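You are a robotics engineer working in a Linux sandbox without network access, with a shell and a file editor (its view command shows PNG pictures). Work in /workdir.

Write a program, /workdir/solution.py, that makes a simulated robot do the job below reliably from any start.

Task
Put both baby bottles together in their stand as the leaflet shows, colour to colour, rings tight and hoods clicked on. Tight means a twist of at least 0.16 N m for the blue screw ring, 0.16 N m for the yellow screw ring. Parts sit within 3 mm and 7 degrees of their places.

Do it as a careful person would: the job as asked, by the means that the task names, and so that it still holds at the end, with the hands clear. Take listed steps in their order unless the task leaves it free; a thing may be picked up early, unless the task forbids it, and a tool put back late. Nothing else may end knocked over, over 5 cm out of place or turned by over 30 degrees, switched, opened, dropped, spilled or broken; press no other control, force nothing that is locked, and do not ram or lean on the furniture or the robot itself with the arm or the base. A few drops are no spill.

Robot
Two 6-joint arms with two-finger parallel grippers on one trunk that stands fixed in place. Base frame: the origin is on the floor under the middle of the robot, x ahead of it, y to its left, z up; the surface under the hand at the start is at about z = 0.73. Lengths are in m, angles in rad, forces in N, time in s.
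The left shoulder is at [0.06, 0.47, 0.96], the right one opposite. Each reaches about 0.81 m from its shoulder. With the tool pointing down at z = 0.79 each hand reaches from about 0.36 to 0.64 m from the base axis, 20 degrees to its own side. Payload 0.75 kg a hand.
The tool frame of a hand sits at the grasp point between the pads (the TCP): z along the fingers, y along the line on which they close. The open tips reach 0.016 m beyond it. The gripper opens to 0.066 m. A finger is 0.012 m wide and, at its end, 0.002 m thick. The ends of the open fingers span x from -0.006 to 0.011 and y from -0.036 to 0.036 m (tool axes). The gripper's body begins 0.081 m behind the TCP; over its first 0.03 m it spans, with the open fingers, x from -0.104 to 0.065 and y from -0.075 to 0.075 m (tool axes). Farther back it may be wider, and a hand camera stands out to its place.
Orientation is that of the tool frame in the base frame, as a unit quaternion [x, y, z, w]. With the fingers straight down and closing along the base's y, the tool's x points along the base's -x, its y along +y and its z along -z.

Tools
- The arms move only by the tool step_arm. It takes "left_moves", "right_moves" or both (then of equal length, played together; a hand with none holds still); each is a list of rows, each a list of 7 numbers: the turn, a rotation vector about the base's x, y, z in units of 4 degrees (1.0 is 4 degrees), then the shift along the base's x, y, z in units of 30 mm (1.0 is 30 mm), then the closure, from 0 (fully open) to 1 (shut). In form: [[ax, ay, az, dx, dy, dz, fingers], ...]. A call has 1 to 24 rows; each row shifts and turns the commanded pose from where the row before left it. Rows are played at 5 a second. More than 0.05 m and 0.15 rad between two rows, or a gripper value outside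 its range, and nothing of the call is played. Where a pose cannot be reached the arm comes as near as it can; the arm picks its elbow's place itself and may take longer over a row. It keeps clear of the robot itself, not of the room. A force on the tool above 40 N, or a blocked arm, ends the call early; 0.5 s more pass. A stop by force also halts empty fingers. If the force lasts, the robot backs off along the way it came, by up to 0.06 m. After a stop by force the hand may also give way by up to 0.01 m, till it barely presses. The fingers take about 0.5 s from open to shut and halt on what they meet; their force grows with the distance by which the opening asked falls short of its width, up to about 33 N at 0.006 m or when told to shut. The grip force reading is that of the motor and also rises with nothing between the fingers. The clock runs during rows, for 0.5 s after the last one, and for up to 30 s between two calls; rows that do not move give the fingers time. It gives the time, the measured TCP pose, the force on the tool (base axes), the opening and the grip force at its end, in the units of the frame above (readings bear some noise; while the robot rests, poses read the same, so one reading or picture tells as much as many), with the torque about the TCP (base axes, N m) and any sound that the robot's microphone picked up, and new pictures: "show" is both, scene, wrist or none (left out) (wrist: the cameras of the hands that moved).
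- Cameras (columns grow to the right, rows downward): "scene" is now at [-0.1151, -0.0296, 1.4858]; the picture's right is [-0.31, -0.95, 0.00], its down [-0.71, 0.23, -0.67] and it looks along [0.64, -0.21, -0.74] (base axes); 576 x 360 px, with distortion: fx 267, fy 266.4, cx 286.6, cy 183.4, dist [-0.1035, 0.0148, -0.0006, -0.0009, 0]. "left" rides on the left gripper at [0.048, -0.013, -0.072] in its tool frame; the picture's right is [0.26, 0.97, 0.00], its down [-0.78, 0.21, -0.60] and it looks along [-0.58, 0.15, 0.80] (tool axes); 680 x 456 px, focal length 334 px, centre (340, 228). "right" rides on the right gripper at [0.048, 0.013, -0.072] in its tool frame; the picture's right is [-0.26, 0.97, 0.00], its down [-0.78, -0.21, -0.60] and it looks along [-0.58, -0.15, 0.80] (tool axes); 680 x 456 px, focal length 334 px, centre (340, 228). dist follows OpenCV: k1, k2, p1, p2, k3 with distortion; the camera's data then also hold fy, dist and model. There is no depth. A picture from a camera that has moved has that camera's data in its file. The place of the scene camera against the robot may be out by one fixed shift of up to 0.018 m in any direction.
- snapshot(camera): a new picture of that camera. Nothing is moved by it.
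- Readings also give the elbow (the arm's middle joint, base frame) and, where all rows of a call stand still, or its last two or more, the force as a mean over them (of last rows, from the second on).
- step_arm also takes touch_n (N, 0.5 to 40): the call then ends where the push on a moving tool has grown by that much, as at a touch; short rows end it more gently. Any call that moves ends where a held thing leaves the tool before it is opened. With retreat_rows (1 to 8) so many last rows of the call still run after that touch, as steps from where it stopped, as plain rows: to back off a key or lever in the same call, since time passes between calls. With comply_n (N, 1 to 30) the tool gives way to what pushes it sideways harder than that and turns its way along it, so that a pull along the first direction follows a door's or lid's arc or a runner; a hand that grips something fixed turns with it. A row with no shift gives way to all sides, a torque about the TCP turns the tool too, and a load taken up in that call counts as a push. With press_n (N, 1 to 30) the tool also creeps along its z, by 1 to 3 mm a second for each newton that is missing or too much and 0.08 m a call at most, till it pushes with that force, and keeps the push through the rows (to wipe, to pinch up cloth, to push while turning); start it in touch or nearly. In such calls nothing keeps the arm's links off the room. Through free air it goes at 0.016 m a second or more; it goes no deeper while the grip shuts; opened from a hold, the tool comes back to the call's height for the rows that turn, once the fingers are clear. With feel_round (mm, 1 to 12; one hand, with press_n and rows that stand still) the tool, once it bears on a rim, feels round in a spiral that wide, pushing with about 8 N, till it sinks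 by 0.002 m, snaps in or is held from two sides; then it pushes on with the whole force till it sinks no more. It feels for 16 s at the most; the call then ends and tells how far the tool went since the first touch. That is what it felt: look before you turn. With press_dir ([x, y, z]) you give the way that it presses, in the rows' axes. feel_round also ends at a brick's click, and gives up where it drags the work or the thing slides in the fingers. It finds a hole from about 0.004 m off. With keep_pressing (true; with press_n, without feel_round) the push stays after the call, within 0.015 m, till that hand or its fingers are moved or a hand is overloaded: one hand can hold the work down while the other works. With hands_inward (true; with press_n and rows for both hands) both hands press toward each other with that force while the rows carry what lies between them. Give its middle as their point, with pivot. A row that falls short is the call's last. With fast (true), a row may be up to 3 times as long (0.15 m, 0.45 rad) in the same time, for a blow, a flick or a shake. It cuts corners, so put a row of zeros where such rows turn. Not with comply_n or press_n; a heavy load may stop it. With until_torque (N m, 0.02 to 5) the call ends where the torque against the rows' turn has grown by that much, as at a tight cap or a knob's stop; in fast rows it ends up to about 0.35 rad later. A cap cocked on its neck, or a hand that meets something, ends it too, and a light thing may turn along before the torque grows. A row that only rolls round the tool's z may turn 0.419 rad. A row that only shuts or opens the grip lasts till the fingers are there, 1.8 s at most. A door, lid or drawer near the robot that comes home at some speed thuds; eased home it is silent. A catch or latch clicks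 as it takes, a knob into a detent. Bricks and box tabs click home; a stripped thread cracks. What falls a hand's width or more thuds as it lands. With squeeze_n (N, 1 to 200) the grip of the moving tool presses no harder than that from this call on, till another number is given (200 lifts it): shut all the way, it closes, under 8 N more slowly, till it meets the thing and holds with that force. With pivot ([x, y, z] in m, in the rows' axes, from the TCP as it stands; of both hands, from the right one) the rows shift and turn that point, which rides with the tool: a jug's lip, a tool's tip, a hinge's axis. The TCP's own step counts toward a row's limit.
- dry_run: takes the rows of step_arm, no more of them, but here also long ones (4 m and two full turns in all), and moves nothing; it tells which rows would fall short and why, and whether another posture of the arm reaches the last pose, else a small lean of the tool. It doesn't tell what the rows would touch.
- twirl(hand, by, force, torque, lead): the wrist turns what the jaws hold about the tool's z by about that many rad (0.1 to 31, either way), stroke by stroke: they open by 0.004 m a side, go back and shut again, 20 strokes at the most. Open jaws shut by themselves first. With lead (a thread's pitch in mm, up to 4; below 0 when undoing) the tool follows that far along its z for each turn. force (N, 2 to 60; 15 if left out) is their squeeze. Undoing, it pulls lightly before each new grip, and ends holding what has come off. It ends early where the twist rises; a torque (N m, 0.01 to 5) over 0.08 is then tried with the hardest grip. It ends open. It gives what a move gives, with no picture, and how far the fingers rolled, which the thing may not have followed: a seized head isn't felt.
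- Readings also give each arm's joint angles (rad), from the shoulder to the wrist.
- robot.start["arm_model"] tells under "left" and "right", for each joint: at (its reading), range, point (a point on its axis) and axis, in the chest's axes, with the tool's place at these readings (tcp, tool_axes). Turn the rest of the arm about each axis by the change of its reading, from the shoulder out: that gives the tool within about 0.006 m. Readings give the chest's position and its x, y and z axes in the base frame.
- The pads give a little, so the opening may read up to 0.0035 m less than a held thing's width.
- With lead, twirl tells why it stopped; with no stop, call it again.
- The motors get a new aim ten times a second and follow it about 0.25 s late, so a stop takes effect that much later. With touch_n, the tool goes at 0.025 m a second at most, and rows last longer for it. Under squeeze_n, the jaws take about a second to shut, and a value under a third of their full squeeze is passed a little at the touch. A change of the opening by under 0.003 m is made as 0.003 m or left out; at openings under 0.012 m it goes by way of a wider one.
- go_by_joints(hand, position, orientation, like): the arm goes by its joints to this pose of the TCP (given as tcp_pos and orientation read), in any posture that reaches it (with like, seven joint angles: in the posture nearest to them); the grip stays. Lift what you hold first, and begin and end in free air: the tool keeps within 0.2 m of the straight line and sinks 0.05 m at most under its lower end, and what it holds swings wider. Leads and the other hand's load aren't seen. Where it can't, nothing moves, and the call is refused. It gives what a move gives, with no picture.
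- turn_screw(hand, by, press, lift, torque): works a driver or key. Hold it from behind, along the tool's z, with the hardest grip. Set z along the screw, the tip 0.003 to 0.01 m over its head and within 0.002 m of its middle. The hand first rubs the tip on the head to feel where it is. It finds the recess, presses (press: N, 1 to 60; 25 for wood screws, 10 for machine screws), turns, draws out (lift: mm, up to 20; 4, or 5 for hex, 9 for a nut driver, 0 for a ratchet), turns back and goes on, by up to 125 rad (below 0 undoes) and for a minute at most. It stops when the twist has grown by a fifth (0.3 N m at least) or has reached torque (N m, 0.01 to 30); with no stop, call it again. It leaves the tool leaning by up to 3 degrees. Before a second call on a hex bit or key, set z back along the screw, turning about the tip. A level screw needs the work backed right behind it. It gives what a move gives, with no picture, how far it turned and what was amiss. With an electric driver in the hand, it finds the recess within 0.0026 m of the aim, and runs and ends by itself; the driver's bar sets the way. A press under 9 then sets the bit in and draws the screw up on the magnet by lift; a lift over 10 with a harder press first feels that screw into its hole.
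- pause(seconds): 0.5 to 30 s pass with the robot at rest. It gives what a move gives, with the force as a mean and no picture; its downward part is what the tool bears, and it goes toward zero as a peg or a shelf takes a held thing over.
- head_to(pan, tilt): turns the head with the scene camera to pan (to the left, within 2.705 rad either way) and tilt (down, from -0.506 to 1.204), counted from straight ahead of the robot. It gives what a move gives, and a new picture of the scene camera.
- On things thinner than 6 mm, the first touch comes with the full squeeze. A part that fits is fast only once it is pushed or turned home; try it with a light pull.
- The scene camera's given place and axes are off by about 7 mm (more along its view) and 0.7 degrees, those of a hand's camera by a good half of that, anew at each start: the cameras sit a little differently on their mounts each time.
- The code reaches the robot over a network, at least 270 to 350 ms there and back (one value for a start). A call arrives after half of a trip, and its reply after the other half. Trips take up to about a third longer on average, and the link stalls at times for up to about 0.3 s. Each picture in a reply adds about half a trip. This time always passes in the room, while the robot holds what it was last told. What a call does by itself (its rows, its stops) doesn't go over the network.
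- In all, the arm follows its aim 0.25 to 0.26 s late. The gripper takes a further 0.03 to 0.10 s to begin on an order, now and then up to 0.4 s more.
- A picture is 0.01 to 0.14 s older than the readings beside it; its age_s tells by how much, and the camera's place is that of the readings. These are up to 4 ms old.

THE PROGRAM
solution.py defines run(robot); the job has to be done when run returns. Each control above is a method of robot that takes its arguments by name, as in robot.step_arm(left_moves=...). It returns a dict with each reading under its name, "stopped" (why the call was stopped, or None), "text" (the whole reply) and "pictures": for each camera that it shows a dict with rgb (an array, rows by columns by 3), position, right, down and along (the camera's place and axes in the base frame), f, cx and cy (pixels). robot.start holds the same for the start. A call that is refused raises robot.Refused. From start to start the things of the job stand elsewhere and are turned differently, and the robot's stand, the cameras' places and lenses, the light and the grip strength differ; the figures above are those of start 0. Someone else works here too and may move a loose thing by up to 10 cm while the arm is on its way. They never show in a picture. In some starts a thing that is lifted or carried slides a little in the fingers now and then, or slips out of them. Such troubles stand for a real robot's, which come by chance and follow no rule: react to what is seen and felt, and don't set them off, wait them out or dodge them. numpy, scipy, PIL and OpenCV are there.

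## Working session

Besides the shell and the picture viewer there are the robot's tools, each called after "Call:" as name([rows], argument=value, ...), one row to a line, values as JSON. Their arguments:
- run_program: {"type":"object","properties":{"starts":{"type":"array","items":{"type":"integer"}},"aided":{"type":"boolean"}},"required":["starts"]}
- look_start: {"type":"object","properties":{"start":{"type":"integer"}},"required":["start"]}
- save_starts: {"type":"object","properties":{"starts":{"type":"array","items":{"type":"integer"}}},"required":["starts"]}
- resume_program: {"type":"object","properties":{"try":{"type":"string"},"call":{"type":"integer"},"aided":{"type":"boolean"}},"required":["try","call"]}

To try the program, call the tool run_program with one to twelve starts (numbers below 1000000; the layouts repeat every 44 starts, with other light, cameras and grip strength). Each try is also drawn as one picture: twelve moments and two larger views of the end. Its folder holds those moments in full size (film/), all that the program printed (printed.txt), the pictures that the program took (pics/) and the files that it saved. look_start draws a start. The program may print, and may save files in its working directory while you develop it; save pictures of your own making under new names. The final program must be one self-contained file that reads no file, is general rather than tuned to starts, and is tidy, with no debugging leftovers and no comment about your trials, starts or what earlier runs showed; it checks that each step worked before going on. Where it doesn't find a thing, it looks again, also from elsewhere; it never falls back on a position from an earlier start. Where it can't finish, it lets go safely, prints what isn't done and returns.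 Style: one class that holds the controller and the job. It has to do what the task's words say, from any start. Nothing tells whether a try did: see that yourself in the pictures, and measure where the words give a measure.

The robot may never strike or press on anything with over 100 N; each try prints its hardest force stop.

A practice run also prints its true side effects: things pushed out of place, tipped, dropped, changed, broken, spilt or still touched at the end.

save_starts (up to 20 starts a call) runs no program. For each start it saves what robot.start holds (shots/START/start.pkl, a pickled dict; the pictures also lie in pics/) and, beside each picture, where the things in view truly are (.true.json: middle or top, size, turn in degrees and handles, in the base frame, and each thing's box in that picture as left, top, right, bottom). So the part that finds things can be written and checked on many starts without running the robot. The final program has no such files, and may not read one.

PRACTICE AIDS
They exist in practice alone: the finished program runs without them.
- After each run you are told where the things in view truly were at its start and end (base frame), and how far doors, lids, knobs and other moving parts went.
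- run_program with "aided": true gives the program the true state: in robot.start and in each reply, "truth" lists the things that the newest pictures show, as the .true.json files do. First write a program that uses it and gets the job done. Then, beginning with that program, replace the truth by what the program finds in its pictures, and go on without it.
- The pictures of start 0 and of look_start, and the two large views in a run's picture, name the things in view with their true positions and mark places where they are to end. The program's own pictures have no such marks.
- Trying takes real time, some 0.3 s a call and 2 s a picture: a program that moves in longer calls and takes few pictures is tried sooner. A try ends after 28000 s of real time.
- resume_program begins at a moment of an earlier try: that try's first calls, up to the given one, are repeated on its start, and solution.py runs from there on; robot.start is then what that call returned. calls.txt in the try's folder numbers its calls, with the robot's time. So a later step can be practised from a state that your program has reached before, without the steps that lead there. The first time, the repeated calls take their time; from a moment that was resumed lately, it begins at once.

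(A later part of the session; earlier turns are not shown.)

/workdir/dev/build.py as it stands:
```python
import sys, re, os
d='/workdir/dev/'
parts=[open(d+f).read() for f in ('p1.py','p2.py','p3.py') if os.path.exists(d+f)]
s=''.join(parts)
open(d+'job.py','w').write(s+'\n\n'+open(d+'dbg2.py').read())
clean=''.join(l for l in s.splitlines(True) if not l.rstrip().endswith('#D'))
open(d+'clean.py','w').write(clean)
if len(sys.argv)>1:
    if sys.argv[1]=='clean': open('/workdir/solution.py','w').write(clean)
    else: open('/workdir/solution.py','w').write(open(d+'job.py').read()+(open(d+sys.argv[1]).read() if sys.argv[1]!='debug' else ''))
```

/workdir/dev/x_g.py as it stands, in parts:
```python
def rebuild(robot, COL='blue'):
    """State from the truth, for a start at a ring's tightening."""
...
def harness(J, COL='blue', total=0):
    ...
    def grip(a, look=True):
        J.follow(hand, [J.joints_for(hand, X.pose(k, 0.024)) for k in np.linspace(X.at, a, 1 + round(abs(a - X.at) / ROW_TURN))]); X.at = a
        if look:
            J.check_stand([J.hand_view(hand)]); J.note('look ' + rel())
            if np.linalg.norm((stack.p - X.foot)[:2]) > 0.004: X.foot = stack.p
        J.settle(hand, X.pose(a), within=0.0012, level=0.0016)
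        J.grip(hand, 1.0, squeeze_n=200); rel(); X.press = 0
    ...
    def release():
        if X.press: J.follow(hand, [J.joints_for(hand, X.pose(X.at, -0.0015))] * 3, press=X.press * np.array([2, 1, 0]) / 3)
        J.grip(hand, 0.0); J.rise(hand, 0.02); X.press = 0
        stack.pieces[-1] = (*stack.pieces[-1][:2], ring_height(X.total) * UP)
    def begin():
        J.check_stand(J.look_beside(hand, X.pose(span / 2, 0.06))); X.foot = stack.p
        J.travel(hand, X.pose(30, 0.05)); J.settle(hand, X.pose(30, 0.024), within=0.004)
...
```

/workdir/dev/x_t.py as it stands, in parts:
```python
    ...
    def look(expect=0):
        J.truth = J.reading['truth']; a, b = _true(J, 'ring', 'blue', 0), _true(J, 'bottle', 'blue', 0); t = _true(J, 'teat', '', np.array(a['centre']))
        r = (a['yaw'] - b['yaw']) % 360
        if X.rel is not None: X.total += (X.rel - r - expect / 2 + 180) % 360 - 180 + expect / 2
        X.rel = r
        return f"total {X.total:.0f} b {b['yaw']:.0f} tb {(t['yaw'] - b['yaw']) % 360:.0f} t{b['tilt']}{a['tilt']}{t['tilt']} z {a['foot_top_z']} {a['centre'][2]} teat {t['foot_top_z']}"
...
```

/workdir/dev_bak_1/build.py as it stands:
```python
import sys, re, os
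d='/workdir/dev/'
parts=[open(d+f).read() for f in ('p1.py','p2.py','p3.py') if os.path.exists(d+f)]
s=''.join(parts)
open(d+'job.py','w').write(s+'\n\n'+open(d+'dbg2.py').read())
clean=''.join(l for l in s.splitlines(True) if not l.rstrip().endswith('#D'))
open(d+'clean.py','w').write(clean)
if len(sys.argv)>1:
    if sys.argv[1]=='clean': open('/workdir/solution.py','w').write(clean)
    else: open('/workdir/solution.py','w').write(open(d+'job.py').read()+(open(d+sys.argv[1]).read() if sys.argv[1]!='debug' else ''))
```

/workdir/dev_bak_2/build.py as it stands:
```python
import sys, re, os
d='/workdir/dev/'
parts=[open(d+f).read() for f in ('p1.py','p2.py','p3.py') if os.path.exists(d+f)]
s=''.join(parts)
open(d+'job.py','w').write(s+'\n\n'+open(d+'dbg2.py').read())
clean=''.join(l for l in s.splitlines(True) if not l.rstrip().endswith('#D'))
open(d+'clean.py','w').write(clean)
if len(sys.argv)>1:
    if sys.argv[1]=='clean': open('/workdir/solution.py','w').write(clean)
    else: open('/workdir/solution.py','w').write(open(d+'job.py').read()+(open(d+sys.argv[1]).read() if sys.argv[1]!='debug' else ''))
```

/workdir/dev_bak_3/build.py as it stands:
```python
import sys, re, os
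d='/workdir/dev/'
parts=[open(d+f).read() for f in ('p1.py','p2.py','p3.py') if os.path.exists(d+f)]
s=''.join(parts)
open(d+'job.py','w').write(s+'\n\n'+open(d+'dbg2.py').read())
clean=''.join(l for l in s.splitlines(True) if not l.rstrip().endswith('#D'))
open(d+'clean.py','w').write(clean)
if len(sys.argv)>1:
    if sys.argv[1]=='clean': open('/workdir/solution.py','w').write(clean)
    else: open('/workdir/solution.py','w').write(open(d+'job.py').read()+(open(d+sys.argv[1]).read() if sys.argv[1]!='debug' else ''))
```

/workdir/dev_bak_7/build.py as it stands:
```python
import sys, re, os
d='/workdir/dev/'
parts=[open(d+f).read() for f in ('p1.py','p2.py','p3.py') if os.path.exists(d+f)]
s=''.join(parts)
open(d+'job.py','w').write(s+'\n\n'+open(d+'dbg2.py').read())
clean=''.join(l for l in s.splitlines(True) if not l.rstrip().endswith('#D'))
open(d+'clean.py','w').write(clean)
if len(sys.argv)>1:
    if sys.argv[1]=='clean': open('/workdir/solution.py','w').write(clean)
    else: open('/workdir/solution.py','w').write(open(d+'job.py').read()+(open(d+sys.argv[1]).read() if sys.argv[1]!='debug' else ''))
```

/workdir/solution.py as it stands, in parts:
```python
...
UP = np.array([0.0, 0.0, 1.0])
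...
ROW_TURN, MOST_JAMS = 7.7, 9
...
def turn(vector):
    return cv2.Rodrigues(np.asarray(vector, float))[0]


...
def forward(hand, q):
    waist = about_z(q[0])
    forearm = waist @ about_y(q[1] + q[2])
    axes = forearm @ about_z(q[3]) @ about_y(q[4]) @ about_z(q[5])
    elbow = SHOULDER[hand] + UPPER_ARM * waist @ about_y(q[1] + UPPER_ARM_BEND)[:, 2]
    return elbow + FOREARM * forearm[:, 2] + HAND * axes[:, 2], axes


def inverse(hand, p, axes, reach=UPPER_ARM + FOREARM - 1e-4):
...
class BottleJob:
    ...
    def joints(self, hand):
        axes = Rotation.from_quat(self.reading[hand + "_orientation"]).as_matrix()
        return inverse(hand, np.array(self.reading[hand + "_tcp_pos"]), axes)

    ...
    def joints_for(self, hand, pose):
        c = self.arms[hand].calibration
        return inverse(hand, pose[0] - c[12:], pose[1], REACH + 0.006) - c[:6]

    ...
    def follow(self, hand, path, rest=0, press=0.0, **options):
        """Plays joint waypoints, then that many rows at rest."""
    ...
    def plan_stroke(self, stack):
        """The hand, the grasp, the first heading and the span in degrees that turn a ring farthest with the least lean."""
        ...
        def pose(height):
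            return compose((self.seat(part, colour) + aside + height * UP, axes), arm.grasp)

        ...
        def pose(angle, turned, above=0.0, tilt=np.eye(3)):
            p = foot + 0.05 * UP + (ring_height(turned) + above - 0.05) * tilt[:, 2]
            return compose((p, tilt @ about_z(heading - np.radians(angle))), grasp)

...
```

```bash
cd /workdir && for n in 069 071; do echo "## $n"; cat runs/${n}_start*/printed.txt | sed 's/ ring \[.*\] F/ F/; s/bottle \[[^]]*\]//; s/tb [0-9]* //' | cut -c1-105 | tail -n +27 | head -70; done; sed -n 1,200p runs/064_start10/notes.txt | grep -c turn; grep -h "  turn " runs/064_start1[01]/notes.txt runs/060_start4/notes.txt runs/076_start11/notes.txt| awk '{print}' | sed 's/ -> / /; s/TRUE z//' | cut -c1-150 | grep -E "count (7[5-9]|8|9)" | head -50
```

```text
## 069
34.0 total 747 spin 0 t000 [-5.1, -7.1, 3.2] [-0.04, 0.04, 0.1] [0.1, 0.6, 0.6] [0.1, 0.03, -0.03]
36.0 total 750 spin 0 t000 [-5.5, -7.4, 3.0] [-0.03, -0.02, 0.1] [0.1, 0.9, 0.1] [0.01, -0.01, -0.07]
38.0 total 752 spin 0 t000 [-6.0, -8.5, 3.5] [0.12, 0.02, 0.13] [-0.2, 0.3, 1.0] [-0.11, -0.02, 0.0]
40.0 total 754 spin 0 t000 [-5.4, -8.5, 1.6] [0.3, 0.05, 0.11] [0.4, 1.6, 0.9] [-0.15, -0.06, 0.01]
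42.0 total 755 spin 0 t000 [-5.4, -8.1, 2.6] [0.05, -0.03, 0.12] [-0.5, 0.4, 1.0] [0.15, -0.04, -0.03]
44.0 total 758 spin 0 t000 [-5.8, -7.2, 2.9] [0.05, -0.01, 0.14] [0.3, -0.3, -0.2] [0.08, -0.01, -0.06]
46.0 total 760 spin 0 t000 [-5.7, -8.8, 2.6] [0.04, 0.02, 0.11] [0.7, 1.1, 0.8] [0.04, 0.0, -0.04]
## 071
  by 8 press 10 from 775 total 782 spin 0  t000  F [-2.6, 2.2, 13.9] T 0.1
  by 8 press 10 from 782 total 790 spin 0  t000  F [-3.1, 3.1, 13.6] T 0.14
  by 8 press 10 from 790 total 797 spin 1  t000  F [-4.5, 2.7, 14.3] T 0.14
  by 8 press 10 from 797 total 803 spin 1  t000  F [-5.0, 4.0, 14.1] T 0.14
  by 8 press 10 from 803 total 809 spin 2  t000  F [-4.3, 4.2, 13.8] T 0.18
  by 8 press 10 from 809 total 815 spin 1  t000  F [-6.1, 5.1, 14.3] T 0.16
  by 0 press 25 from 815 total 814 spin 1  t000  F [2.1, -5.0, 32.2] T -0.01
  by -15 press 25 from 814 total 802 spin -2  t000  F [7.2, -8.7, 31.9] T -0.18
  by -15 press 25 from 802 total 786 spin 0  t000  F [8.4, -8.6, 31.9] T -0.18
  by -15 press 25 from 786 total 772 spin -1  t000  F [8.0, -7.5, 31.3] T -0.17
  by -15 press 25 from 772 total 757 spin 0  t000  F [7.6, -7.0, 30.1] T -0.19
  by -15 press 25 from 757 total 743 spin -1  t000  F [6.5, -5.7, 30.7] T -0.17
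  by -15 press 25 from 743 total 727 spin 0  t111  F [-2.8, 4.6, 24.0] T -0.18
  by -15 press 25 from 727 total 713 spin -1  t111  F [-4.2, 5.7, 26.4] T -0.19
  by -15 press 25 from 713 total 697 spin 0  t111  F [-4.9, 7.5, 25.2] T -0.14
  by -15 press 25 from 697 total 683 spin -1  t000  F [-6.4, 9.3, 25.8] T -0.17
  by 0 press 0 from 683 total 683 spin 0  t000  F [1.1, -1.7, 4.1] T -0.03
  by 0 press 10 from 683 total 683 spin 0  t000  F [5.8, -5.7, 14.3] T -0.03
  by 8 press 10 from 683 total 690 spin 0  t000  F [4.2, -5.6, 15.5] T 0.06
  by 8 press 10 from 690 total 698 spin 0  t000  F [5.4, -6.3, 14.9] T 0.15
  by 8 press 10 from 698 total 699 spin 6  t000  F [4.4, -5.1, 15.0] T 0.16
  by 0 press 25 from 699 total 699 spin 0  t000  F [3.5, -3.9, 27.1] T 0.02
  by -15 press 25 from 699 total 685 spin 0  t000  F [-5.2, 7.1, 25.8] T -0.18
  by -8 press 25 from 685 total 677 spin 0  t000  F [-5.7, 8.7, 26.7] T -0.19
  by 0 press 0 from 678 total 678 spin 0  t111  F [-6.0, 6.9, 1.6] T -0.07
  by 0 press 10 from 678 total 678 spin 0  t000  F [-2.1, 2.9, 15.3] T 0.0
  by 8 press 10 from 678 total 685 spin 0  t000  F [4.3, -5.2, 15.6] T 0.13
  by 8 press 10 from 685 total 692 spin 1  t000  F [4.9, -5.5, 16.0] T 0.12
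  by 8 press 10 from 692 total 699 spin 0  t000  F [4.1, -5.0, 15.0] T 0.14
  by 8 press 10 from 699 total 707 spin 0  t000  F [5.3, -6.5, 15.1] T 0.11
  by 8 press 10 from 707 total 714 spin 1  t000  F [5.1, -5.2, 14.9] T 0.11
  by 8 press 10 from 714 total 721 spin 0  t000  F [2.2, -2.4, 14.7] T 0.06
  by 8 press 10 from 721 total 729 spin 0  t000  F [5.1, -6.5, 14.1] T 0.1
  by 8 press 10 from 729 total 736 spin 0  t000  F [4.8, -4.9, 16.2] T 0.08
  by 8 press 10 from 736 total 743 spin 1  t000  F [4.3, -4.2, 15.4] T 0.1
  by 8 press 10 from 743 total 751 spin 0  t000  F [0.6, -0.7, 15.0] T 0.19
  by 8 press 10 from 751 total 758 spin 0  t000  F [-2.8, 2.7, 13.6] T 0.1
  by 8 press 10 from 758 total 765 spin 1  t000  F [-3.4, 1.6, 14.3] T 0.13
  by 8 press 10 from 765 total 773 spin 0  t000  F [-4.0, 2.3, 13.4] T 0.08
  by 8 press 10 from 773 total 779 spin 1  t000  F [-4.7, 2.9, 13.5] T 0.13
  by 8 press 10 from 779 total 787 spin 0  t000  F [-5.1, 3.4, 13.8] T 0.14
  by 8 press 10 from 787 total 792 spin 2  t000  F [-4.0, 3.5, 13.8] T 0.18
  by 8 press 10 from 792 total 799 spin 1  t000  F [-5.1, 3.3, 14.1] T 0.16
  by 8 press 10 from 799 total 804 spin 2  t000  F [-6.1, 4.8, 14.2] T 0.18
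  by 0 press 25 from 804 total 805 spin 0  t000  F [-2.8, -0.3, 29.2] T 0.12
  by -15 press 25 from 805 total 791 spin 0  t000  F [8.4, -8.9, 32.2] T -0.18
  by -15 press 25 from 791 total 776 spin -1  t000  F [8.8, -9.6, 32.0] T -0.23
  by -15 press 25 from 776 total 761 spin 0  t000  F [7.1, -8.7, 32.4] T -0.2
  by -15 press 25 from 761 total 745 spin 0  t000  F [7.0, -7.0, 30.9] T -0.15
  by -15 press 25 from 745 total 731 spin -1  t010  F [0.0, -1.7, 29.4] T -0.14
  by -15 press 25 from 731 total 716 spin 0  t111  F [-5.6, 4.9, 24.6] T -0.18
  by -15 press 25 from 716 total 701 spin -1  t111  F [-4.7, 6.5, 25.0] T -0.14
  by -15 press 25 from 701 total 686 spin 0  t000  F [-6.4, 8.4, 26.9] T -0.17
  by -15 press 25 from 686 total 672 spin -1  t000  F [-7.5, 9.4, 25.8] T -0.17
  by 0 press 0 from 671 total 671 spin 0  t111  F [2.6, -2.7, 5.0] T -0.06
  by 0 press 10 from 671 total 671 spin 0  t111  F [-1.0, 2.2, 13.1] T 0.01
  by 8 press 10 from 671 total 678 spin 0  t111  F [4.2, -4.5, 15.6] T 0.12
  by 8 press 10 from 678 total 686 spin 0  t111  F [3.9, -4.9, 15.2] T 0.1
  by 8 press 10 from 686 total 692 spin 1  t010  F [3.9, -4.2, 15.3] T 0.1
  by 8 press 10 from 692 total 700 spin 0  t111  F [4.7, -4.6, 14.5] T 0.11
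  by 8 press 10 from 700 total 707 spin 0  t010  F [3.2, -4.7, 14.0] T 0.12
  by 8 press 10 from 707 total 715 spin 0  t000  F [3.5, -3.9, 15.6] T 0.12
  by 8 press 10 from 715 total 722 spin 1  t000  F [4.5, -5.3, 15.2] T 0.06
  by 8 press 10 from 722 total 730 spin 0  t000  F [-3.0, 2.7, 12.4] T 0.11
  by 8 press 10 from 730 total 737 spin 0  t000  F [1.9, -2.9, 14.2] T 0.11
  by 8 press 10 from 737 total 744 spin 1  t000  F [3.2, -2.7, 14.5] T 0.08
  by 8 press 10 from 744 total 752 spin 0  t000  F [-1.8, 0.4, 13.9] T 0.1
  by 8 press 10 from 752 total 759 spin 0  t000  F [-3.7, 2.0, 14.1] T 0.11
  by 8 press 10 from 759 total 766 spin 1  t000  F [-3.6, 3.9, 12.5] T 0.14
  by 8 press 10 from 766 total 772 spin 1  t000  F [-4.8, 3.7, 14.3] T 0.13
0
      turn 108 F [7.4, -7.3, 24.5] [-8.2, 4.2, 26.7] T [0.03, -0.09, 0.16] want 31 press 23 count 796 rise 0.01 stalls 0
      turn 28 F [5.9, -4.7, 23.7] [9.7, -9.3, 28.9] T [0.08, -0.06, 0.11] want 31 press 24 count 822 rise -0.04 stalls 0
      turn 70 F [9.7, -9.3, 28.9] [-8.9, 3.7, 28.7] T [0.09, -0.11, 0.41] want 31 press 26 count 862 rise 0.26 stalls 1
      turn 108 F [-4.9, -2.8, 22.6] [-5.3, -7.7, 23.3] T [0.37, -0.01, 0.2] want 31 press 25 count 796 rise 0.08 stalls 0
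      turn 28 F [2.0, 2.8, 24.4] [8.3, 8.5, 29.2] T [-0.02, 0.28, 0.17] want 31 press 23 count 822 rise 0.05 stalls 0
      turn 70 F [8.3, 8.5, 29.2] [-5.0, -6.2, 24.3] T [0.16, 0.03, 0.34] want 31 press 25 count 862 rise 0.22 stalls 1
      turn 108 F [-4.0, -1.5, 27.6] [-3.2, -5.8, 23.7] T [0.22, -0.08, 0.16] want 31 press 21 count 796 rise 0.03 stalls 0
      turn 28 F [2.0, 4.1, 26.2] [8.0, 9.5, 27.4] T [-0.01, 0.35, 0.15] want 31 press 22 count 822 rise 0.02 stalls 0
      turn 70 F [8.0, 9.5, 27.4] [-3.5, -5.6, 24.2] T [0.32, -0.02, 0.39] want 31 press 25 count 862 rise 0.26 stalls 1
      turn 134 F [-1.8, 0.1, 25.4] [-1.3, -1.2, 25.7] T [0.0, -0.04, 0.16] want 31 press 22 count 822 rise 0.00 stalls 0
      turn 66 F [-1.3, -1.2, 25.7] [6.1, 5.2, 34.1] T [-0.12, 0.22, 0.29] want 31 press 27 count 888 rise 0.13 stalls 0
      turn 70 F [1.0, 2.4, 21.4] [-3.4, -3.8, 26.6] T [-0.03, -0.22, 0.41] want 31 press 26 count 926 rise 0.25 stalls 1
      turn 2 F [1.1, -0.7, 15.4] T [0.06, 0.0, 0.12] want 15 press 10 count 750 rise 0.02 stalls 0
      turn 2 F [3.5, -3.2, 15.9] T [0.23, -0.02, 0.13] want 15 press 9 count 766 rise 0.03 stalls 0
      turn 2 F [4.9, -5.2, 13.5] T [0.15, 0.05, 0.06] want 15 press 9 count 781 rise -0.04 stalls 0
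      turn 2 F [1.1, -1.4, 14.5] T [0.13, 0.04, 0.12] want 16 press 11 count 796 rise 0.02 stalls 0
      turn 2 F [0.7, 0.3, 17.0] T [0.2, 0.08, 0.13] want 18 press 14 count 812 rise 0.03 stalls 0
      turn 2 F [-1.4, 2.0, 19.8] T [0.08, -0.06, 0.11] want 20 press 17 count 827 rise 0.01 stalls 0
      turn 2 F [-3.7, 3.6, 20.4] T [0.06, -0.21, 0.14] want 23 press 19 count 843 rise 0.04 stalls 0
      turn 2 F [-4.4, 5.2, 23.1] T [-0.04, -0.32, 0.15] want 25 press 23 count 858 rise 0.05 stalls 0
      turn 1 F [-5.1, 4.1, 25.5] T [0.1, -0.18, 0.14] want 26 press 24 count 866 rise 0.04 stalls 0
      turn 2 F [6.5, -7.5, 23.5] T [0.07, 0.06, 0.28] want 27 press 18 count 871 rise 0.18 stalls 1
      turn 2 F [8.7, -8.5, 27.6] T [-0.07, 0.21, 0.33] want 28 press 23 count 871 rise 0.23 stalls 2
      turn 2 F [7.8, -8.8, 30.0] T [0.11, 0.09, 0.33] want 29 press 24 count 871 rise 0.23 stalls 3
      turn 2 F [4.8, 7.1, 12.9] T [-0.07, -0.05, 0.09] want 15 press 8 count 752 rise -0.01 stalls 0
      turn 2 F [4.1, 4.2, 15.5] T [0.01, -0.05, 0.11] want 15 press 10 count 768 rise 0.01 stalls 0
      turn 2 F [4.1, 4.9, 14.8] T [0.01, 0.05, 0.13] want 15 press 9 count 783 rise 0.03 stalls 0
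      turn 2 F [2.3, 3.2, 17.1] T [0.03, -0.12, 0.11] want 16 press 11 count 798 rise 0.01 stalls 0
      turn 2 F [0.4, 0.1, 17.1] T [0.03, 0.02, 0.12] want 18 press 12 count 814 rise 0.02 stalls 0
      turn 2 F [-0.1, -2.0, 18.1] T [-0.02, 0.04, 0.13] want 21 press 15 count 829 rise 0.03 stalls 0
      turn 2 F [0.3, -2.1, 22.1] T [-0.06, 0.11, 0.13] want 23 press 19 count 845 rise 0.03 stalls 0
      turn 2 F [0.6, -1.2, 26.2] T [-0.2, 0.31, 0.19] want 25 press 22 count 860 rise 0.09 stalls 0
      turn 2 F [-5.7, -8.3, 23.9] T [0.19, 0.09, 0.24] want 27 press 22 count 868 rise 0.14 stalls 1
      turn 2 F [-8.1, -10.3, 29.1] T [0.39, -0.1, 0.38] want 28 press 25 count 868 rise 0.28 stalls 2
      turn 2 F [5.8, 5.6, 25.6] T [-0.04, 0.28, 0.23] want 29 press 18 count 881 rise 0.13 stalls 0
      turn 2 F [4.3, 4.4, 29.8] T [-0.06, 0.18, 0.32] want 29 press 22 count 889 rise 0.22 stalls 1
      turn 2 F [4.0, 2.6, 30.3] T [0.0, 0.07, 0.31] want 29 press 22 count 889 rise 0.21 stalls 2
      turn 2 F [2.8, 2.8, 29.8] T [0.01, 0.06, 0.33] want 29 press 22 count 889 rise 0.23 stalls 3
      turn 96 F [-1.6, 0.0, 25.6] [-3.9, -4.9, 24.6] T [0.3, -0.09, 0.14] want 31 press 22 count 785 rise 0.01 stalls 0  0.848 rel 21 bottle -179.0 [0
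      turn 46 F [-0.8, 2.0, 24.4] [10.2, 11.0, 28.7] T [-0.18, 0.03, 0.15] want 31 press 23 count 830 rise 0.02 stalls 0  0.848 rel 342 bottle 175.0 [
      turn 45 F [10.2, 11.0, 28.7] [-3.9, -6.4, 24.7] T [0.37, -0.01, 0.21] want 31 press 25 count 875 rise 0.08 stalls 0  0.848 rel 312 bottle 159.0 
      turn 45 F [7.5, 8.6, 24.4] [9.4, 9.9, 28.3] T [0.05, 0.34, 0.37] want 31 press 23 count 860 rise 0.24 stalls 0  0.848 rel 308 bottle 119.0 [0
      turn -25 F [9.4, 9.9, 28.3] [-5.6, -3.3, 25.0] T [0.08, -0.04, -0.18] want 31 press 24 count 835 rise 0.05 stalls 0  0.848 rel 328 bottle 123.0 
      turn 40 F [-5.6, -3.3, 25.0] [6.8, 7.4, 34.6] T [0.34, 0.33, 0.51] want 31 press 29 count 875 rise 0.38 stalls 1  0.847 rel 308 bottle 104.0 [0
```

```bash
cd /workdir; awk '/def (tighten|stroke|feel_thread)/{p=1} /def click/{p=0} p' runs/038_start27/solution.py | grep -v '#D' | cut -c1-150 | head -75; for r in 038_start27 037_start20 045_start21 045_start9; do echo "# $r"; awk '/== tighten/{p=1;print;next} /^==/{p=0} p' runs/$r/notes.txt | awk '{a[NR]=$0} /== tighten/{s[++n]=NR} END{s[n+1]=NR+1; for(i=1;i<=n;i++){print a[s[i]]; for(j=s[i+1]-7;j<s[i+1];j++) if (j>s[i]) print a[j]}}' | cut -c1-150; done
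```

```text
    def stroke(self, hand, path, heights, friction):
        """Turns the gripped ring, pressing on it so that the bottle's foot holds against the twist.

        Near home it goes bit by bit and feels the twist. Gives how far it got and whether the ring is tight."""
        press = SCREW_PRESS * np.interp(heights - RING_HOME, [0.001, 0.0015], [1, 0.75])
        last, twists = max(0, (heights > RING_HOME + 0.001).sum() - 1), [0, 0]
        self.twist(hand, path[:1] * 3 + path[:last + 1], np.r_[press[0] * np.arange(1, 4) / 4, press[:last + 1]])
        while last < len(path) - 1 and not (twists[-2] > TWIST and twists[-1] > 1.4 * TWIST):
            first, last = last + 1, min(last + 3, len(path) - 1)
            twists.append(self.twist(hand, path[first:last + 1], press[first:last + 1]) - friction)
        self.follow(hand, [path[last]] * 3, press=press[last] * np.array([2, 1, 0]) / 3)
        return last, twists[-2] > TWIST and twists[-1] > 1.4 * TWIST

    def tighten(self, colour):
        """Screws a ring down stroke by stroke, always about the same axis, so that the stand doesn't wander."""
        self.review()
        stack = self.stacks[colour]
        hand, grasp, spins = self.plan_stroke(stack)

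        def pose(spin, height):
            return compose((foot + height * UP, about_z(spin)), grasp)

        def path(heights):
            return [self.joints_for(hand, pose(*at)) for at in np.broadcast(spins, heights)]

        foot = stack.p
        height = self.ring_height(stack, self.look_beside(hand, pose(np.median(spins), RING_HOME + 0.06)))
        foot, last, tight = stack.p, 6, False
        self.travel(hand, pose(spins[0], height + 0.05))
        self.settle(hand, pose(spins[0], height + 0.026), within=0.004)
        friction = np.mean([self.twist(hand, path(height + 0.026)[i:i + 2], 0.0) for i in (1, 3, 5)])
        for _ in range(int(10 * np.pi / np.ptp(spins))):
            self.follow(hand, path(height + 0.026)[last::-1])
            self.check_stand([self.hand_view(hand)])
            if np.linalg.norm((stack.p - foot)[:2]) > 0.004:
                foot = stack.p
            self.settle(hand, pose(spins[0], height), within=0.0012)
            offset = self.close_on(hand, HOLDS["collar"], pose(spins[0], height), UP, 4)[0][2] - pose(spins[0], height)[0][2]
            heights = np.maximum(RING_HOME, height - PITCH * (spins[0] - spins) / (2 * np.pi))
            last, tight = self.stroke(hand, path(heights + offset), heights, friction)
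            height = heights[last]
            stack.pieces[-1] = (*stack.pieces[-1][:2], height * UP)
            self.grip(hand, 0.0)
            self.rise(hand, 0.055 if tight else 0.02)
            if tight:
                break
        if not tight or self.ring_height(stack, [self.hand_view(hand)]) > RING_HOME + 0.0042:
            raise RuntimeError(f"the {colour} ring isn't tight")

# 038_start27
== tighten the blue ring  call 245 t=644.4 cpu 51
      gripped 0.0463 32.5
      turn 4 F [-3.0, 7.5, 26.3] T [-0.16, -0.11, -0.06] w 0.0463 p [452.7  42.1 879.8]
      turn 3 F [10.1, -11.3, 32.5] T [0.16, 0.15, 0.21] w 0.0463 p [452.8  41.8 879.2]
      turn 3 F [10.6, -10.8, 30.4] T [0.27, 0.11, 0.42] w 0.0463 p [452.6  42.4 879.2]
      turn 3 F [7.2, -9.1, 29.3] T [-0.06, 0.04, 0.38] w 0.0463 p [452.1  42.7 879.3]
      stand 0.88 True moved [-0.3  1.8 -0.2] yaw 0.3
   ring 0.96 height 100.5 -> 101.8 TRUE z 0.849 rel 168 bottle -123.0 [0.448, 0.04, 0.804] stand yaw -90.0
== tighten the yellow ring  call 367 t=934.5 cpu 60
      turn 4 F [2.8, 3.3, 29.1] T [-0.1, 0.11, -0.05] w 0.0463 p [453.  -68.6 878.2]
      turn 3 F [-3.6, -3.7, 25.9] T [0.24, 0.07, 0.12] w 0.0463 p [453.  -68.9 878. ]
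      turn 3 F [5.0, 3.0, 30.6] T [-0.06, -0.1, 0.15] w 0.0463 p [453.4 -68.6 877.7]
      turn 3 F [2.2, 1.5, 28.8] T [-0.19, -0.4, 0.22] w 0.0463 p [453.5 -68.9 877.7]
      turn 3 F [1.7, 1.7, 29.9] T [-0.28, -0.29, 0.34] w 0.0463 p [454.3 -69.2 877.6]
      stand 0.86 True moved [ 0.6 -0.8  0.1] yaw -0.5
   ring 0.80 height 100.5 -> 102.8 TRUE z 0.849 rel 287 bottle 127.0 [0.448, -0.071, 0.804] stand yaw -91.0
# 037_start20
== tighten the blue ring  call 255 t=623.3 cpu 43
      turn 3 F [7.4, 10.2, 30.9] T [0.07, 0.02, 0.06] w 0.0461 p [397.1  -7.5 879. ]
      turn 3 F [7.9, 12.7, 32.2] T [-0.24, -0.08, 0.12] w 0.0461 p [397.5  -8.1 878.9]
      turn 3 F [5.4, 7.1, 28.8] T [-0.12, -0.15, 0.13] w 0.0461 p [397.6  -8.4 878.4]
      turn 3 F [2.5, 0.3, 29.2] T [-0.02, -0.11, 0.3] w 0.0461 p [397.   -8.7 878.4]
      turn 3 F [-3.4, -7.4, 26.1] T [0.07, 0.01, 0.32] w 0.0461 p [396.4  -9.  878.4]
      stand 0.69 True moved [-1.3  0.7 -0.4] yaw 1.0
   ring 0.93 height 100.5 -> 102.0 TRUE z 0.849 rel 240 bottle -44.0 [0.4, -0.011, 0.804] stand yaw -90.0
== tighten the yellow ring  call 384 t=931.2 cpu 51
      turn 3 F [2.7, 1.4, 29.3] T [-0.06, 0.02, 0.13] w 0.0461 p [ 396.1 -115.6  878.6]
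      turn 3 F [2.6, 1.9, 30.1] T [0.03, -0.05, 0.09] w 0.0461 p [ 396.6 -115.5  878.2]
      turn 3 F [4.4, 4.4, 31.6] T [0.05, -0.33, 0.16] w 0.0461 p [ 397.4 -115.5  877.7]
      turn 3 F [3.9, 2.4, 32.0] T [-0.16, -0.35, 0.32] w 0.0461 p [ 397.9 -115.3  877.8]
      turn 3 F [6.3, 5.6, 33.4] T [-0.42, -0.14, 0.33] w 0.0461 p [ 398.5 -116.1  877.8]
      stand 0.77 True moved [-1.5  0.7 -0.1] yaw -0.3
   ring 0.82 height 100.5 -> 102.6 TRUE z 0.849 rel 75 bottle 159.0 [0.398, -0.12, 0.804] stand yaw -91.0
# 045_start21
== tighten the blue ring  call 267 t=703.8 cpu 40
      turn 4 F [11.1, -10.1, 34.7] T [0.19, 0.42, 0.0] w 0.0462 p [451.   36.4 879.9]
      turn 3 F [9.8, -10.4, 34.6] T [0.27, 0.48, 0.2] w 0.0462 p [451.2  35.3 879.7]
      turn 3 F [10.7, -10.5, 33.3] T [0.52, 0.26, 0.18] w 0.0462 p [450.7  34.1 879.8]
      turn 3 F [10.1, -10.9, 33.1] T [0.58, 0.08, 0.25] w 0.0462 p [449.6  32.6 879.7]
      turn 3 F [1.1, -0.4, 30.4] T [0.13, -0.29, 0.44] w 0.0462 p [448.4  31.8 879.7]
      stand 0.84 True moved [ 0.7  0.7 -0.5] yaw 3.3
   ring 0.93 height 100.5 -> 102.3 TRUE z 0.849 rel 50 bottle -111.0 [0.443, 0.043, 0.804] stand yaw -87.0
== tighten the yellow ring  call 400 t=1048.2 cpu 55
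      turn 4 F [-4.6, -0.7, 30.3] T [-0.06, -0.13, -0.09] w 0.0466 p [448.9 -73.3 878.5]
      turn 3 F [-5.9, -5.8, 29.8] T [-0.18, 0.08, 0.19] w 0.0466 p [449.7 -72.6 878.2]
      turn 3 F [-7.5, -6.2, 28.1] T [-0.26, 0.18, 0.19] w 0.0466 p [451.1 -72.4 878. ]
      turn 3 F [-8.1, -7.9, 28.5] T [0.04, 0.29, 0.33] w 0.0466 p [451.9 -72.4 878.1]
      turn 3 F [-4.1, -3.9, 30.1] T [0.21, 0.37, 0.35] w 0.0466 p [453.2 -72.4 877.9]
      stand 0.82 True moved [0.2 0.4 0.5] yaw 2.6
   ring 0.88 height 100.5 -> 103.0 TRUE z 0.849 rel 93 bottle -169.0 [0.451, -0.067, 0.804] stand yaw -87.0
# 045_start9
== tighten the blue ring  call 318 t=783.6 cpu 53
      turn 3 F [10.2, -11.2, 30.2] T [0.31, -0.1, 0.1] w 0.0461 p [492.9  48.3 881.1]
      turn 3 F [10.1, -11.5, 30.8] T [0.05, -0.06, 0.05] w 0.0461 p [493.1  47.8 880.3]
      turn 3 F [-4.5, 2.2, 25.0] T [-0.09, -0.43, 0.09] w 0.0461 p [491.6  49.9 880.2]
      turn 3 F [-6.3, 3.0, 25.7] T [-0.02, -0.33, 0.32] w 0.0461 p [492.2  50.  880.1]
      turn 2 F [-7.7, 2.8, 27.2] T [0.08, -0.36, 0.45] w 0.0461 p [493.1  48.7 879.7]
      stand 0.92 True moved [-1.3  2.3 -0.4] yaw 0.6
   ring 0.98 height 100.5 -> 102.1 TRUE z 0.849 rel 294 bottle -168.0 [0.498, 0.042, 0.804] stand yaw -90.0
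== tighten the yellow ring  call 446 t=1110.7 cpu 60
      settle 2 miss [-0.3 -0.4 -0.5] 0.011
      gripped 0.0467 33.2
      turn 4 F [0.1, 2.1, 30.4] T [0.04, 0.18, 0.0] w 0.047 p [505.3 -58.1 881.5]
      turn 3 F [12.1, 9.7, 32.4] T [-0.08, 0.36, 0.4] w 0.0467 p [505.9 -58.6 879.8]
      turn 3 F [13.5, 11.6, 32.1] T [-0.21, 0.21, 0.37] w 0.0467 p [506.4 -59.6 879.9]
      stand 0.85 True moved [-0.9  0.   0.3] yaw 4.5
   ring 0.85 height 101.1 -> 102.0 TRUE z 0.849 rel 323 bottle 143.0 [0.508, -0.066, 0.804] stand yaw -86.0
```

```bash
cd /workdir && sed -n 157,172p solution.py && sed -n 524,542p solution.py && cat > dev/x_q.py <<'E'
def lab(robot, total, COL='blue'):
    import time
    t0 = time.time()
    J = rebuild(robot, COL); X = harness(J, COL, total); hand = X.hand
    _, grasp, heading, span = J.plan_stroke(J.stacks[COL])
    X.clock = lambda: time.time() - t0
    def state(name, before, expect=0):
        text = X.look(expect); q = J.joints(hand); lag = inverse(hand, *J.arms[hand].aim) - q
        T = np.array(J.reading[hand + '_ft_torque']); z = forward(hand, q)[1][:, 2]
        print(f"t{X.clock():.0f} {name:12s} from {before:.0f} {text.split(' ring')[0]} F {J.reading[hand + '_ft_force']} T {T} Tz {-T @ z:.2f} lag {np.round(lag[3:] * 1000)}", flush=True)
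        return X.total - before
    def room(by, back=0):
        if not X.press or not (0 <= X.at + by <= span and X.at >= back):
            if X.press: X.release()
            X.grip(back if by > 0 else span, False); J.follow(hand, [J.joints_for(hand, X.pose(X.at))] * 3, press=np.array([8, 16, 24])); X.press = 24
    def go(name, angles, press=25, fast=False):
        room(max(angles) if max(angles) > 0 else min(angles), max(0, -min(angles)) if max(angles) > 0 else 0); before = X.total
        path = [J.joints_for(hand, X.pose(X.at + a)) for a in angles]
        X.at += angles[-1]; J.follow(hand, path, press=press, fast=fast); X.press = float(np.ravel(press)[-1])
        return state(name, before, min(angles[-1], 0))
    def move(by, press=25, pace=1):
        return go(f'turn {by}', list(np.linspace(0, by, 1 + int(np.ceil(abs(by) / ROW_TURN / pace - .01)))[1:]), press, pace > 1)
    def rock(by, amp=0.07, press=23, rows=17):
        room(by); before = X.total
        def tilted(a, k):
            p, R = X.pose(a); T = turn(amp * np.array([np.cos(0.8 * k), np.sin(0.8 * k), 0])); centre = X.foot + 0.05 * UP
            return centre + T @ (p - centre), T @ R
        path = [J.joints_for(hand, tilted(X.at + by * k / rows, k)) for k in range(rows)]
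        X.at += by; J.follow(hand, path + [J.joints_for(hand, X.pose(X.at))] * 2, press=press); X.press = press
        return state(f'ROCK {by}', before, min(by, 0))
    X.go, X.step, X.rock, X.room = go, move, rock, room
    X.begin(); print(X.look())
    return J, X
E
cat dev/x_g.py dev/x_q.py > dev/r_q1.py && cat >> dev/r_q1.py <<'E'

def run(robot):
    J, X = lab(robot, 825)
    def profile(back):
        X.room(back + 5 if False else 60, 0) if False else None
        X.step(-back, 24, 2); still = 0
        for _ in range(12):
            still += X.step(10) < 4
            if still == 2: break
    def hammer(): X.go('hammer', [-24, -24, -24, 0, 24, 24], 25, True)
    def pump(): X.go('pump', list(np.arange(1, 13) * 2.0), np.tile([6, 6, 18, 27, 27, 27], 2))
    def light(): X.go('light', [-7, -14, -21, -28, -28, -28] + list(np.arange(-24, 21, 4.0)), np.r_[24, 24, 24, 24, 14, 8, np.interp(np.arange(12), [0, 7, 11], [8, 12, 28])])
    def hard(): X.go('hard', [0, 0, 4, 8, 12, 16], np.array([27, 29, 30, 30, 30, 30])); X.step(2, 25)
    def back_rock(): X.rock(-40); X.step(60, 25, 3)
    X.room(10, 45); profile(40)
    ways = [lambda: X.rock(30), hammer, pump, light, hard, back_rock]; k = 0
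    while X.clock() < 470:
        try:
            if X.total < 848: ways[k % len(ways)](); k += 1
            else: profile(65)
        except RuntimeError as e:
            print('!!', e); X.press = 0; X.release()
E
sed -i '/if False else/d' dev/r_q1.py; python3 dev/build.py r_q1.py && python3 -c "
import ast;ast.parse(open('solution.py').read())
import sys; sys.path.insert(0,'dev'); import clean as c, numpy as np
q=np.array([.3,.3,1.2,0.1,1.2,.5]); print(c.inverse('left',*c.forward('left',q)))"
```

```text
def inverse(hand, p, axes, reach=UPPER_ARM + FOREARM - 1e-4):
    wrist = p - HAND * axes[:, 2] - SHOULDER[hand]
    d = np.clip(np.linalg.norm(wrist), 0.05, reach)
    waist = np.arctan2(wrist[1], wrist[0])
    slope = np.arctan2(np.hypot(wrist[0], wrist[1]), wrist[2])
    upper = slope - np.arccos((UPPER_ARM ** 2 + d * d - FOREARM ** 2) / (2 * UPPER_ARM * d))
    fore = slope + np.arccos((FOREARM ** 2 + d * d - UPPER_ARM ** 2) / (2 * FOREARM * d))
    rest = (about_z(waist) @ about_y(fore)).T @ axes
    roll, pitch = np.arctan2(rest[1, 2], rest[0, 2]), np.arccos(np.clip(rest[2, 2], -1, 1))
    rest = (about_z(roll) @ about_y(pitch)).T @ rest
    shoulder = upper - UPPER_ARM_BEND
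    return np.array([waist, shoulder, fore - shoulder, roll, pitch, np.arctan2(rest[1, 0], rest[0, 0])])


    def joints(self, hand):
        axes = Rotation.from_quat(self.reading[hand + "_orientation"]).as_matrix()
        return inverse(hand, np.array(self.reading[hand + "_tcp_pos"]), axes)

    def tool(self, hand, q=None, calibration=None):
        """The true pose of the tool at these joint readings."""
        c = self.arms[hand].calibration if calibration is None else calibration
        p, axes = forward(hand, (self.joints(hand) if q is None else q) + c[:6])
        return p + c[12:], axes

    def camera(self, hand, q, calibration=None):
        c = self.arms[hand].calibration if calibration is None else calibration
        offset, mount = camera_mount(hand)
        return compose(self.tool(hand, q, c), (offset + c[6:9], turn(c[9:12]) @ mount))

    def joints_for(self, hand, pose):
        c = self.arms[hand].calibration
        return inverse(hand, pose[0] - c[12:], pose[1], REACH + 0.006) - c[:6]

[0.3 0.3 1.2 0.1 1.2 0.5]
```

Call:
resume_program(try="077_start110", call=337, aided=true)

```text
start 110: the program ran to its end; ended at 1110 s after 115 calls; force stops 7, the hardest at 40 N; side effects: none; picture: runs/085_start110/film.png
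truly, at the start (base frame, m): blue baby bottle middle [0.461, 0.135, 0.796], turned 128.0 degrees; bottle teat middle [0.426, -0.168, 0.764], turned -7.0 degrees; yellow baby bottle middle [0.31, -0.234, 0.796], turned 111.0 degrees; bottle teat middle [0.54, 0.103, 0.764], turned 106.0 degrees; blue screw ring middle [0.312, -0.09, 0.75], turned 146.0 degrees; blue bottle hood middle [0.365, 0.173, 0.764], turned -73.0 degrees; yellow screw ring middle [0.319, 0.031, 0.75], turned -101.0 degrees; yellow bottle hood middle [0.557, -0.075, 0.764], turned 89.0 degrees; bottle stand middle [0.45, -0.015, 0.759], turned -90.0 degrees; green draining board middle [0.42, -0.015, 0.735], turned -90.0 degrees; bottle leaflet middle [0.749, -0.038, 0.863], turned -81.0 degrees
truly, at the end (base frame, m): blue baby bottle middle [0.452, 0.037, 0.804], turned -79.0 degrees; bottle teat middle [0.452, -0.072, 0.878], turned -23.0 degrees; yellow baby bottle middle [0.451, -0.072, 0.804], turned 110.0 degrees; bottle teat middle [0.452, 0.038, 0.878], turned -60.0 degrees; blue screw ring middle [0.452, 0.037, 0.859], turned -151.0 degrees; blue bottle hood middle [0.365, 0.173, 0.764], turned -73.0 degrees; yellow screw ring middle [0.319, 0.031, 0.75], turned -101.0 degrees; yellow bottle hood middle [0.557, -0.075, 0.764], turned 89.0 degrees; bottle stand middle [0.451, -0.018, 0.759], turned -90.0 degrees; green draining board middle [0.42, -0.015, 0.735], turned -90.0 degrees; bottle leaflet middle [0.749, -0.038, 0.863], turned -81.0 degrees
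0] T [-0.02  0.04  0.14] Tz 0.14 lag [-24. -10.  15.]
t97 turn 10      from 798 total 807 spin 1 tb 20 t000 F [-0.2, 1.4, 31.1] T [-0.15 -0.14  0.12] Tz 0.14 lag [-21.  -3.  16.]
t102 turn 10      from 807 total 817 spin 0 tb 19 t000 F [7.7, -6.7, 31.8] T [0.18 0.15 0.1 ] Tz 0.08 lag [-16.   3.  15.]
t107 turn 10      from 817 total 825 spin 1 tb 19 t000 F [8.5, -9.3, 29.5] T [0.1  0.02 0.36] Tz 0.35 lag [-9. -3. 20.]
t112 turn 10      from 825 total 825 spin 10 tb 19 t000 F [6.8, -6.2, 31.2] T [0.15 0.14 0.38] Tz 0.38 lag [-5.  2. 25.]
t118 turn 10      from 825 total 825 spin 10 tb 19 t000 F [7.7, -7.8, 31.9] T [0.05 0.23 0.37] Tz 0.39 lag [ 1.  6. 23.]
t139 ROCK 30      from 825 total 825 spin 32 tb 20 t000 F [6.6, -6.8, 31.2] T [0.35 0.55 0.19] Tz 0.27 lag [  2. -13.  22.]
t181 hammer       from 825 total 825 spin 23 tb 20 t000 F [6.5, -6.9, 30.9] T [ 0.07 -0.14  0.19] Tz 0.17 lag [-11.  11.  16.]
t193 pump         from 825 total 825 spin 24 tb 20 t000 F [2.2, -2.7, 29.5] T [-0.23  0.05  0.31] Tz 0.32 lag [-1. 35. 23.]
t212 light        from 825 total 825 spin 20 tb 19 t000 F [-6.7, 3.9, 26.7] T [-0.16 -0.28  0.37] Tz 0.32 lag [ 8. 28. 18.]
!! the left arm stopped short: stopped in row 5 (left hand): the force on the tool passed its limit at 40 N (the readings are from after the stop); the commanded pose is now the measured one
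!! the left arm stopped short: stopped in row 5 (left hand): the force on the tool passed its limit at 40 N (the readings are from after the stop); the commanded pose is now the measured one
!! the left arm stopped short: stopped in row 5 (left hand): the force on the tool passed its limit at 40 N (the readings are from after the stop); the commanded pose is now the measured one
!! the left arm stopped short: stopped in row 4 (left hand): the force on the tool passed its limit at 40 N (the readings are from after the stop); the commanded pose is now the measured one
!! the left arm stopped short: stopped in row 5 (left hand): the force on the tool passed its limit at 40 N (the readings are from after the stop); the commanded pose is now the measured one
!! the left arm stopped short: stopped in row 6 (left hand): the force on the tool passed its limit at 40 N (the readings are from after the stop); the commanded pose is now the measured one
!! the left arm stopped short: stopped in row 5 (left hand): the force on the tool passed its limit at 40 N (the readings are from after the stop); the commanded pose is now the measured one
```

```bash
cd /workdir && python3 dev/build.py clean && md5sum solution.py
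```

```text
973d868c004ea9f7a4c189ef6bbf7c4e  solution.py
```

```bash
cd /workdir && md5sum solution.py && cut -c1-190 runs/085_start110/printed.txt | head -16
```

```text
973d868c004ea9f7a4c189ef6bbf7c4e  solution.py
stroke left 0.2 107.8
total 825 spin 0 tb 20 t000 ring [0.453, 0.038, 0.859] teat [0.452, 0.037, 0.878] bottle [0.453, 0.038]
t85 turn -40     from 825 total 788 spin -1 tb 19 t000 F [-5.5, 8.8, 26.5] T [-0.17 -0.04 -0.15] Tz -0.12 lag [-15.   5.  -8.]
t90 turn 10      from 788 total 798 spin 0 tb 19 t000 F [5.8, -5.0, 34.0] T [-0.02  0.04  0.14] Tz 0.14 lag [-24. -10.  15.]
t97 turn 10      from 798 total 807 spin 1 tb 20 t000 F [-0.2, 1.4, 31.1] T [-0.15 -0.14  0.12] Tz 0.14 lag [-21.  -3.  16.]
t102 turn 10      from 807 total 817 spin 0 tb 19 t000 F [7.7, -6.7, 31.8] T [0.18 0.15 0.1 ] Tz 0.08 lag [-16.   3.  15.]
t107 turn 10      from 817 total 825 spin 1 tb 19 t000 F [8.5, -9.3, 29.5] T [0.1  0.02 0.36] Tz 0.35 lag [-9. -3. 20.]
t112 turn 10      from 825 total 825 spin 10 tb 19 t000 F [6.8, -6.2, 31.2] T [0.15 0.14 0.38] Tz 0.38 lag [-5.  2. 25.]
t118 turn 10      from 825 total 825 spin 10 tb 19 t000 F [7.7, -7.8, 31.9] T [0.05 0.23 0.37] Tz 0.39 lag [ 1.  6. 23.]
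t139 ROCK 30      from 825 total 825 spin 32 tb 20 t000 F [6.6, -6.8, 31.2] T [0.35 0.55 0.19] Tz 0.27 lag [  2. -13.  22.]
t181 hammer       from 825 total 825 spin 23 tb 20 t000 F [6.5, -6.9, 30.9] T [ 0.07 -0.14  0.19] Tz 0.17 lag [-11.  11.  16.]
t193 pump         from 825 total 825 spin 24 tb 20 t000 F [2.2, -2.7, 29.5] T [-0.23  0.05  0.31] Tz 0.32 lag [-1. 35. 23.]
t212 light        from 825 total 825 spin 20 tb 19 t000 F [-6.7, 3.9, 26.7] T [-0.16 -0.28  0.37] Tz 0.32 lag [ 8. 28. 18.]
!! the left arm stopped short: stopped in row 5 (left hand): the force on the tool passed its limit at 40 N (the readings are from after the stop); the commanded pose is now the measured one
!! the left arm stopped short: stopped in row 5 (left hand): the force on the tool passed its limit at 40 N (the readings are from after the stop); the commanded pose is now the measured one
!! the left arm stopped short: stopped in row 5 (left hand): the force on the tool passed its limit at 40 N (the readings are from after the stop); the commanded pose is now the measured one
```

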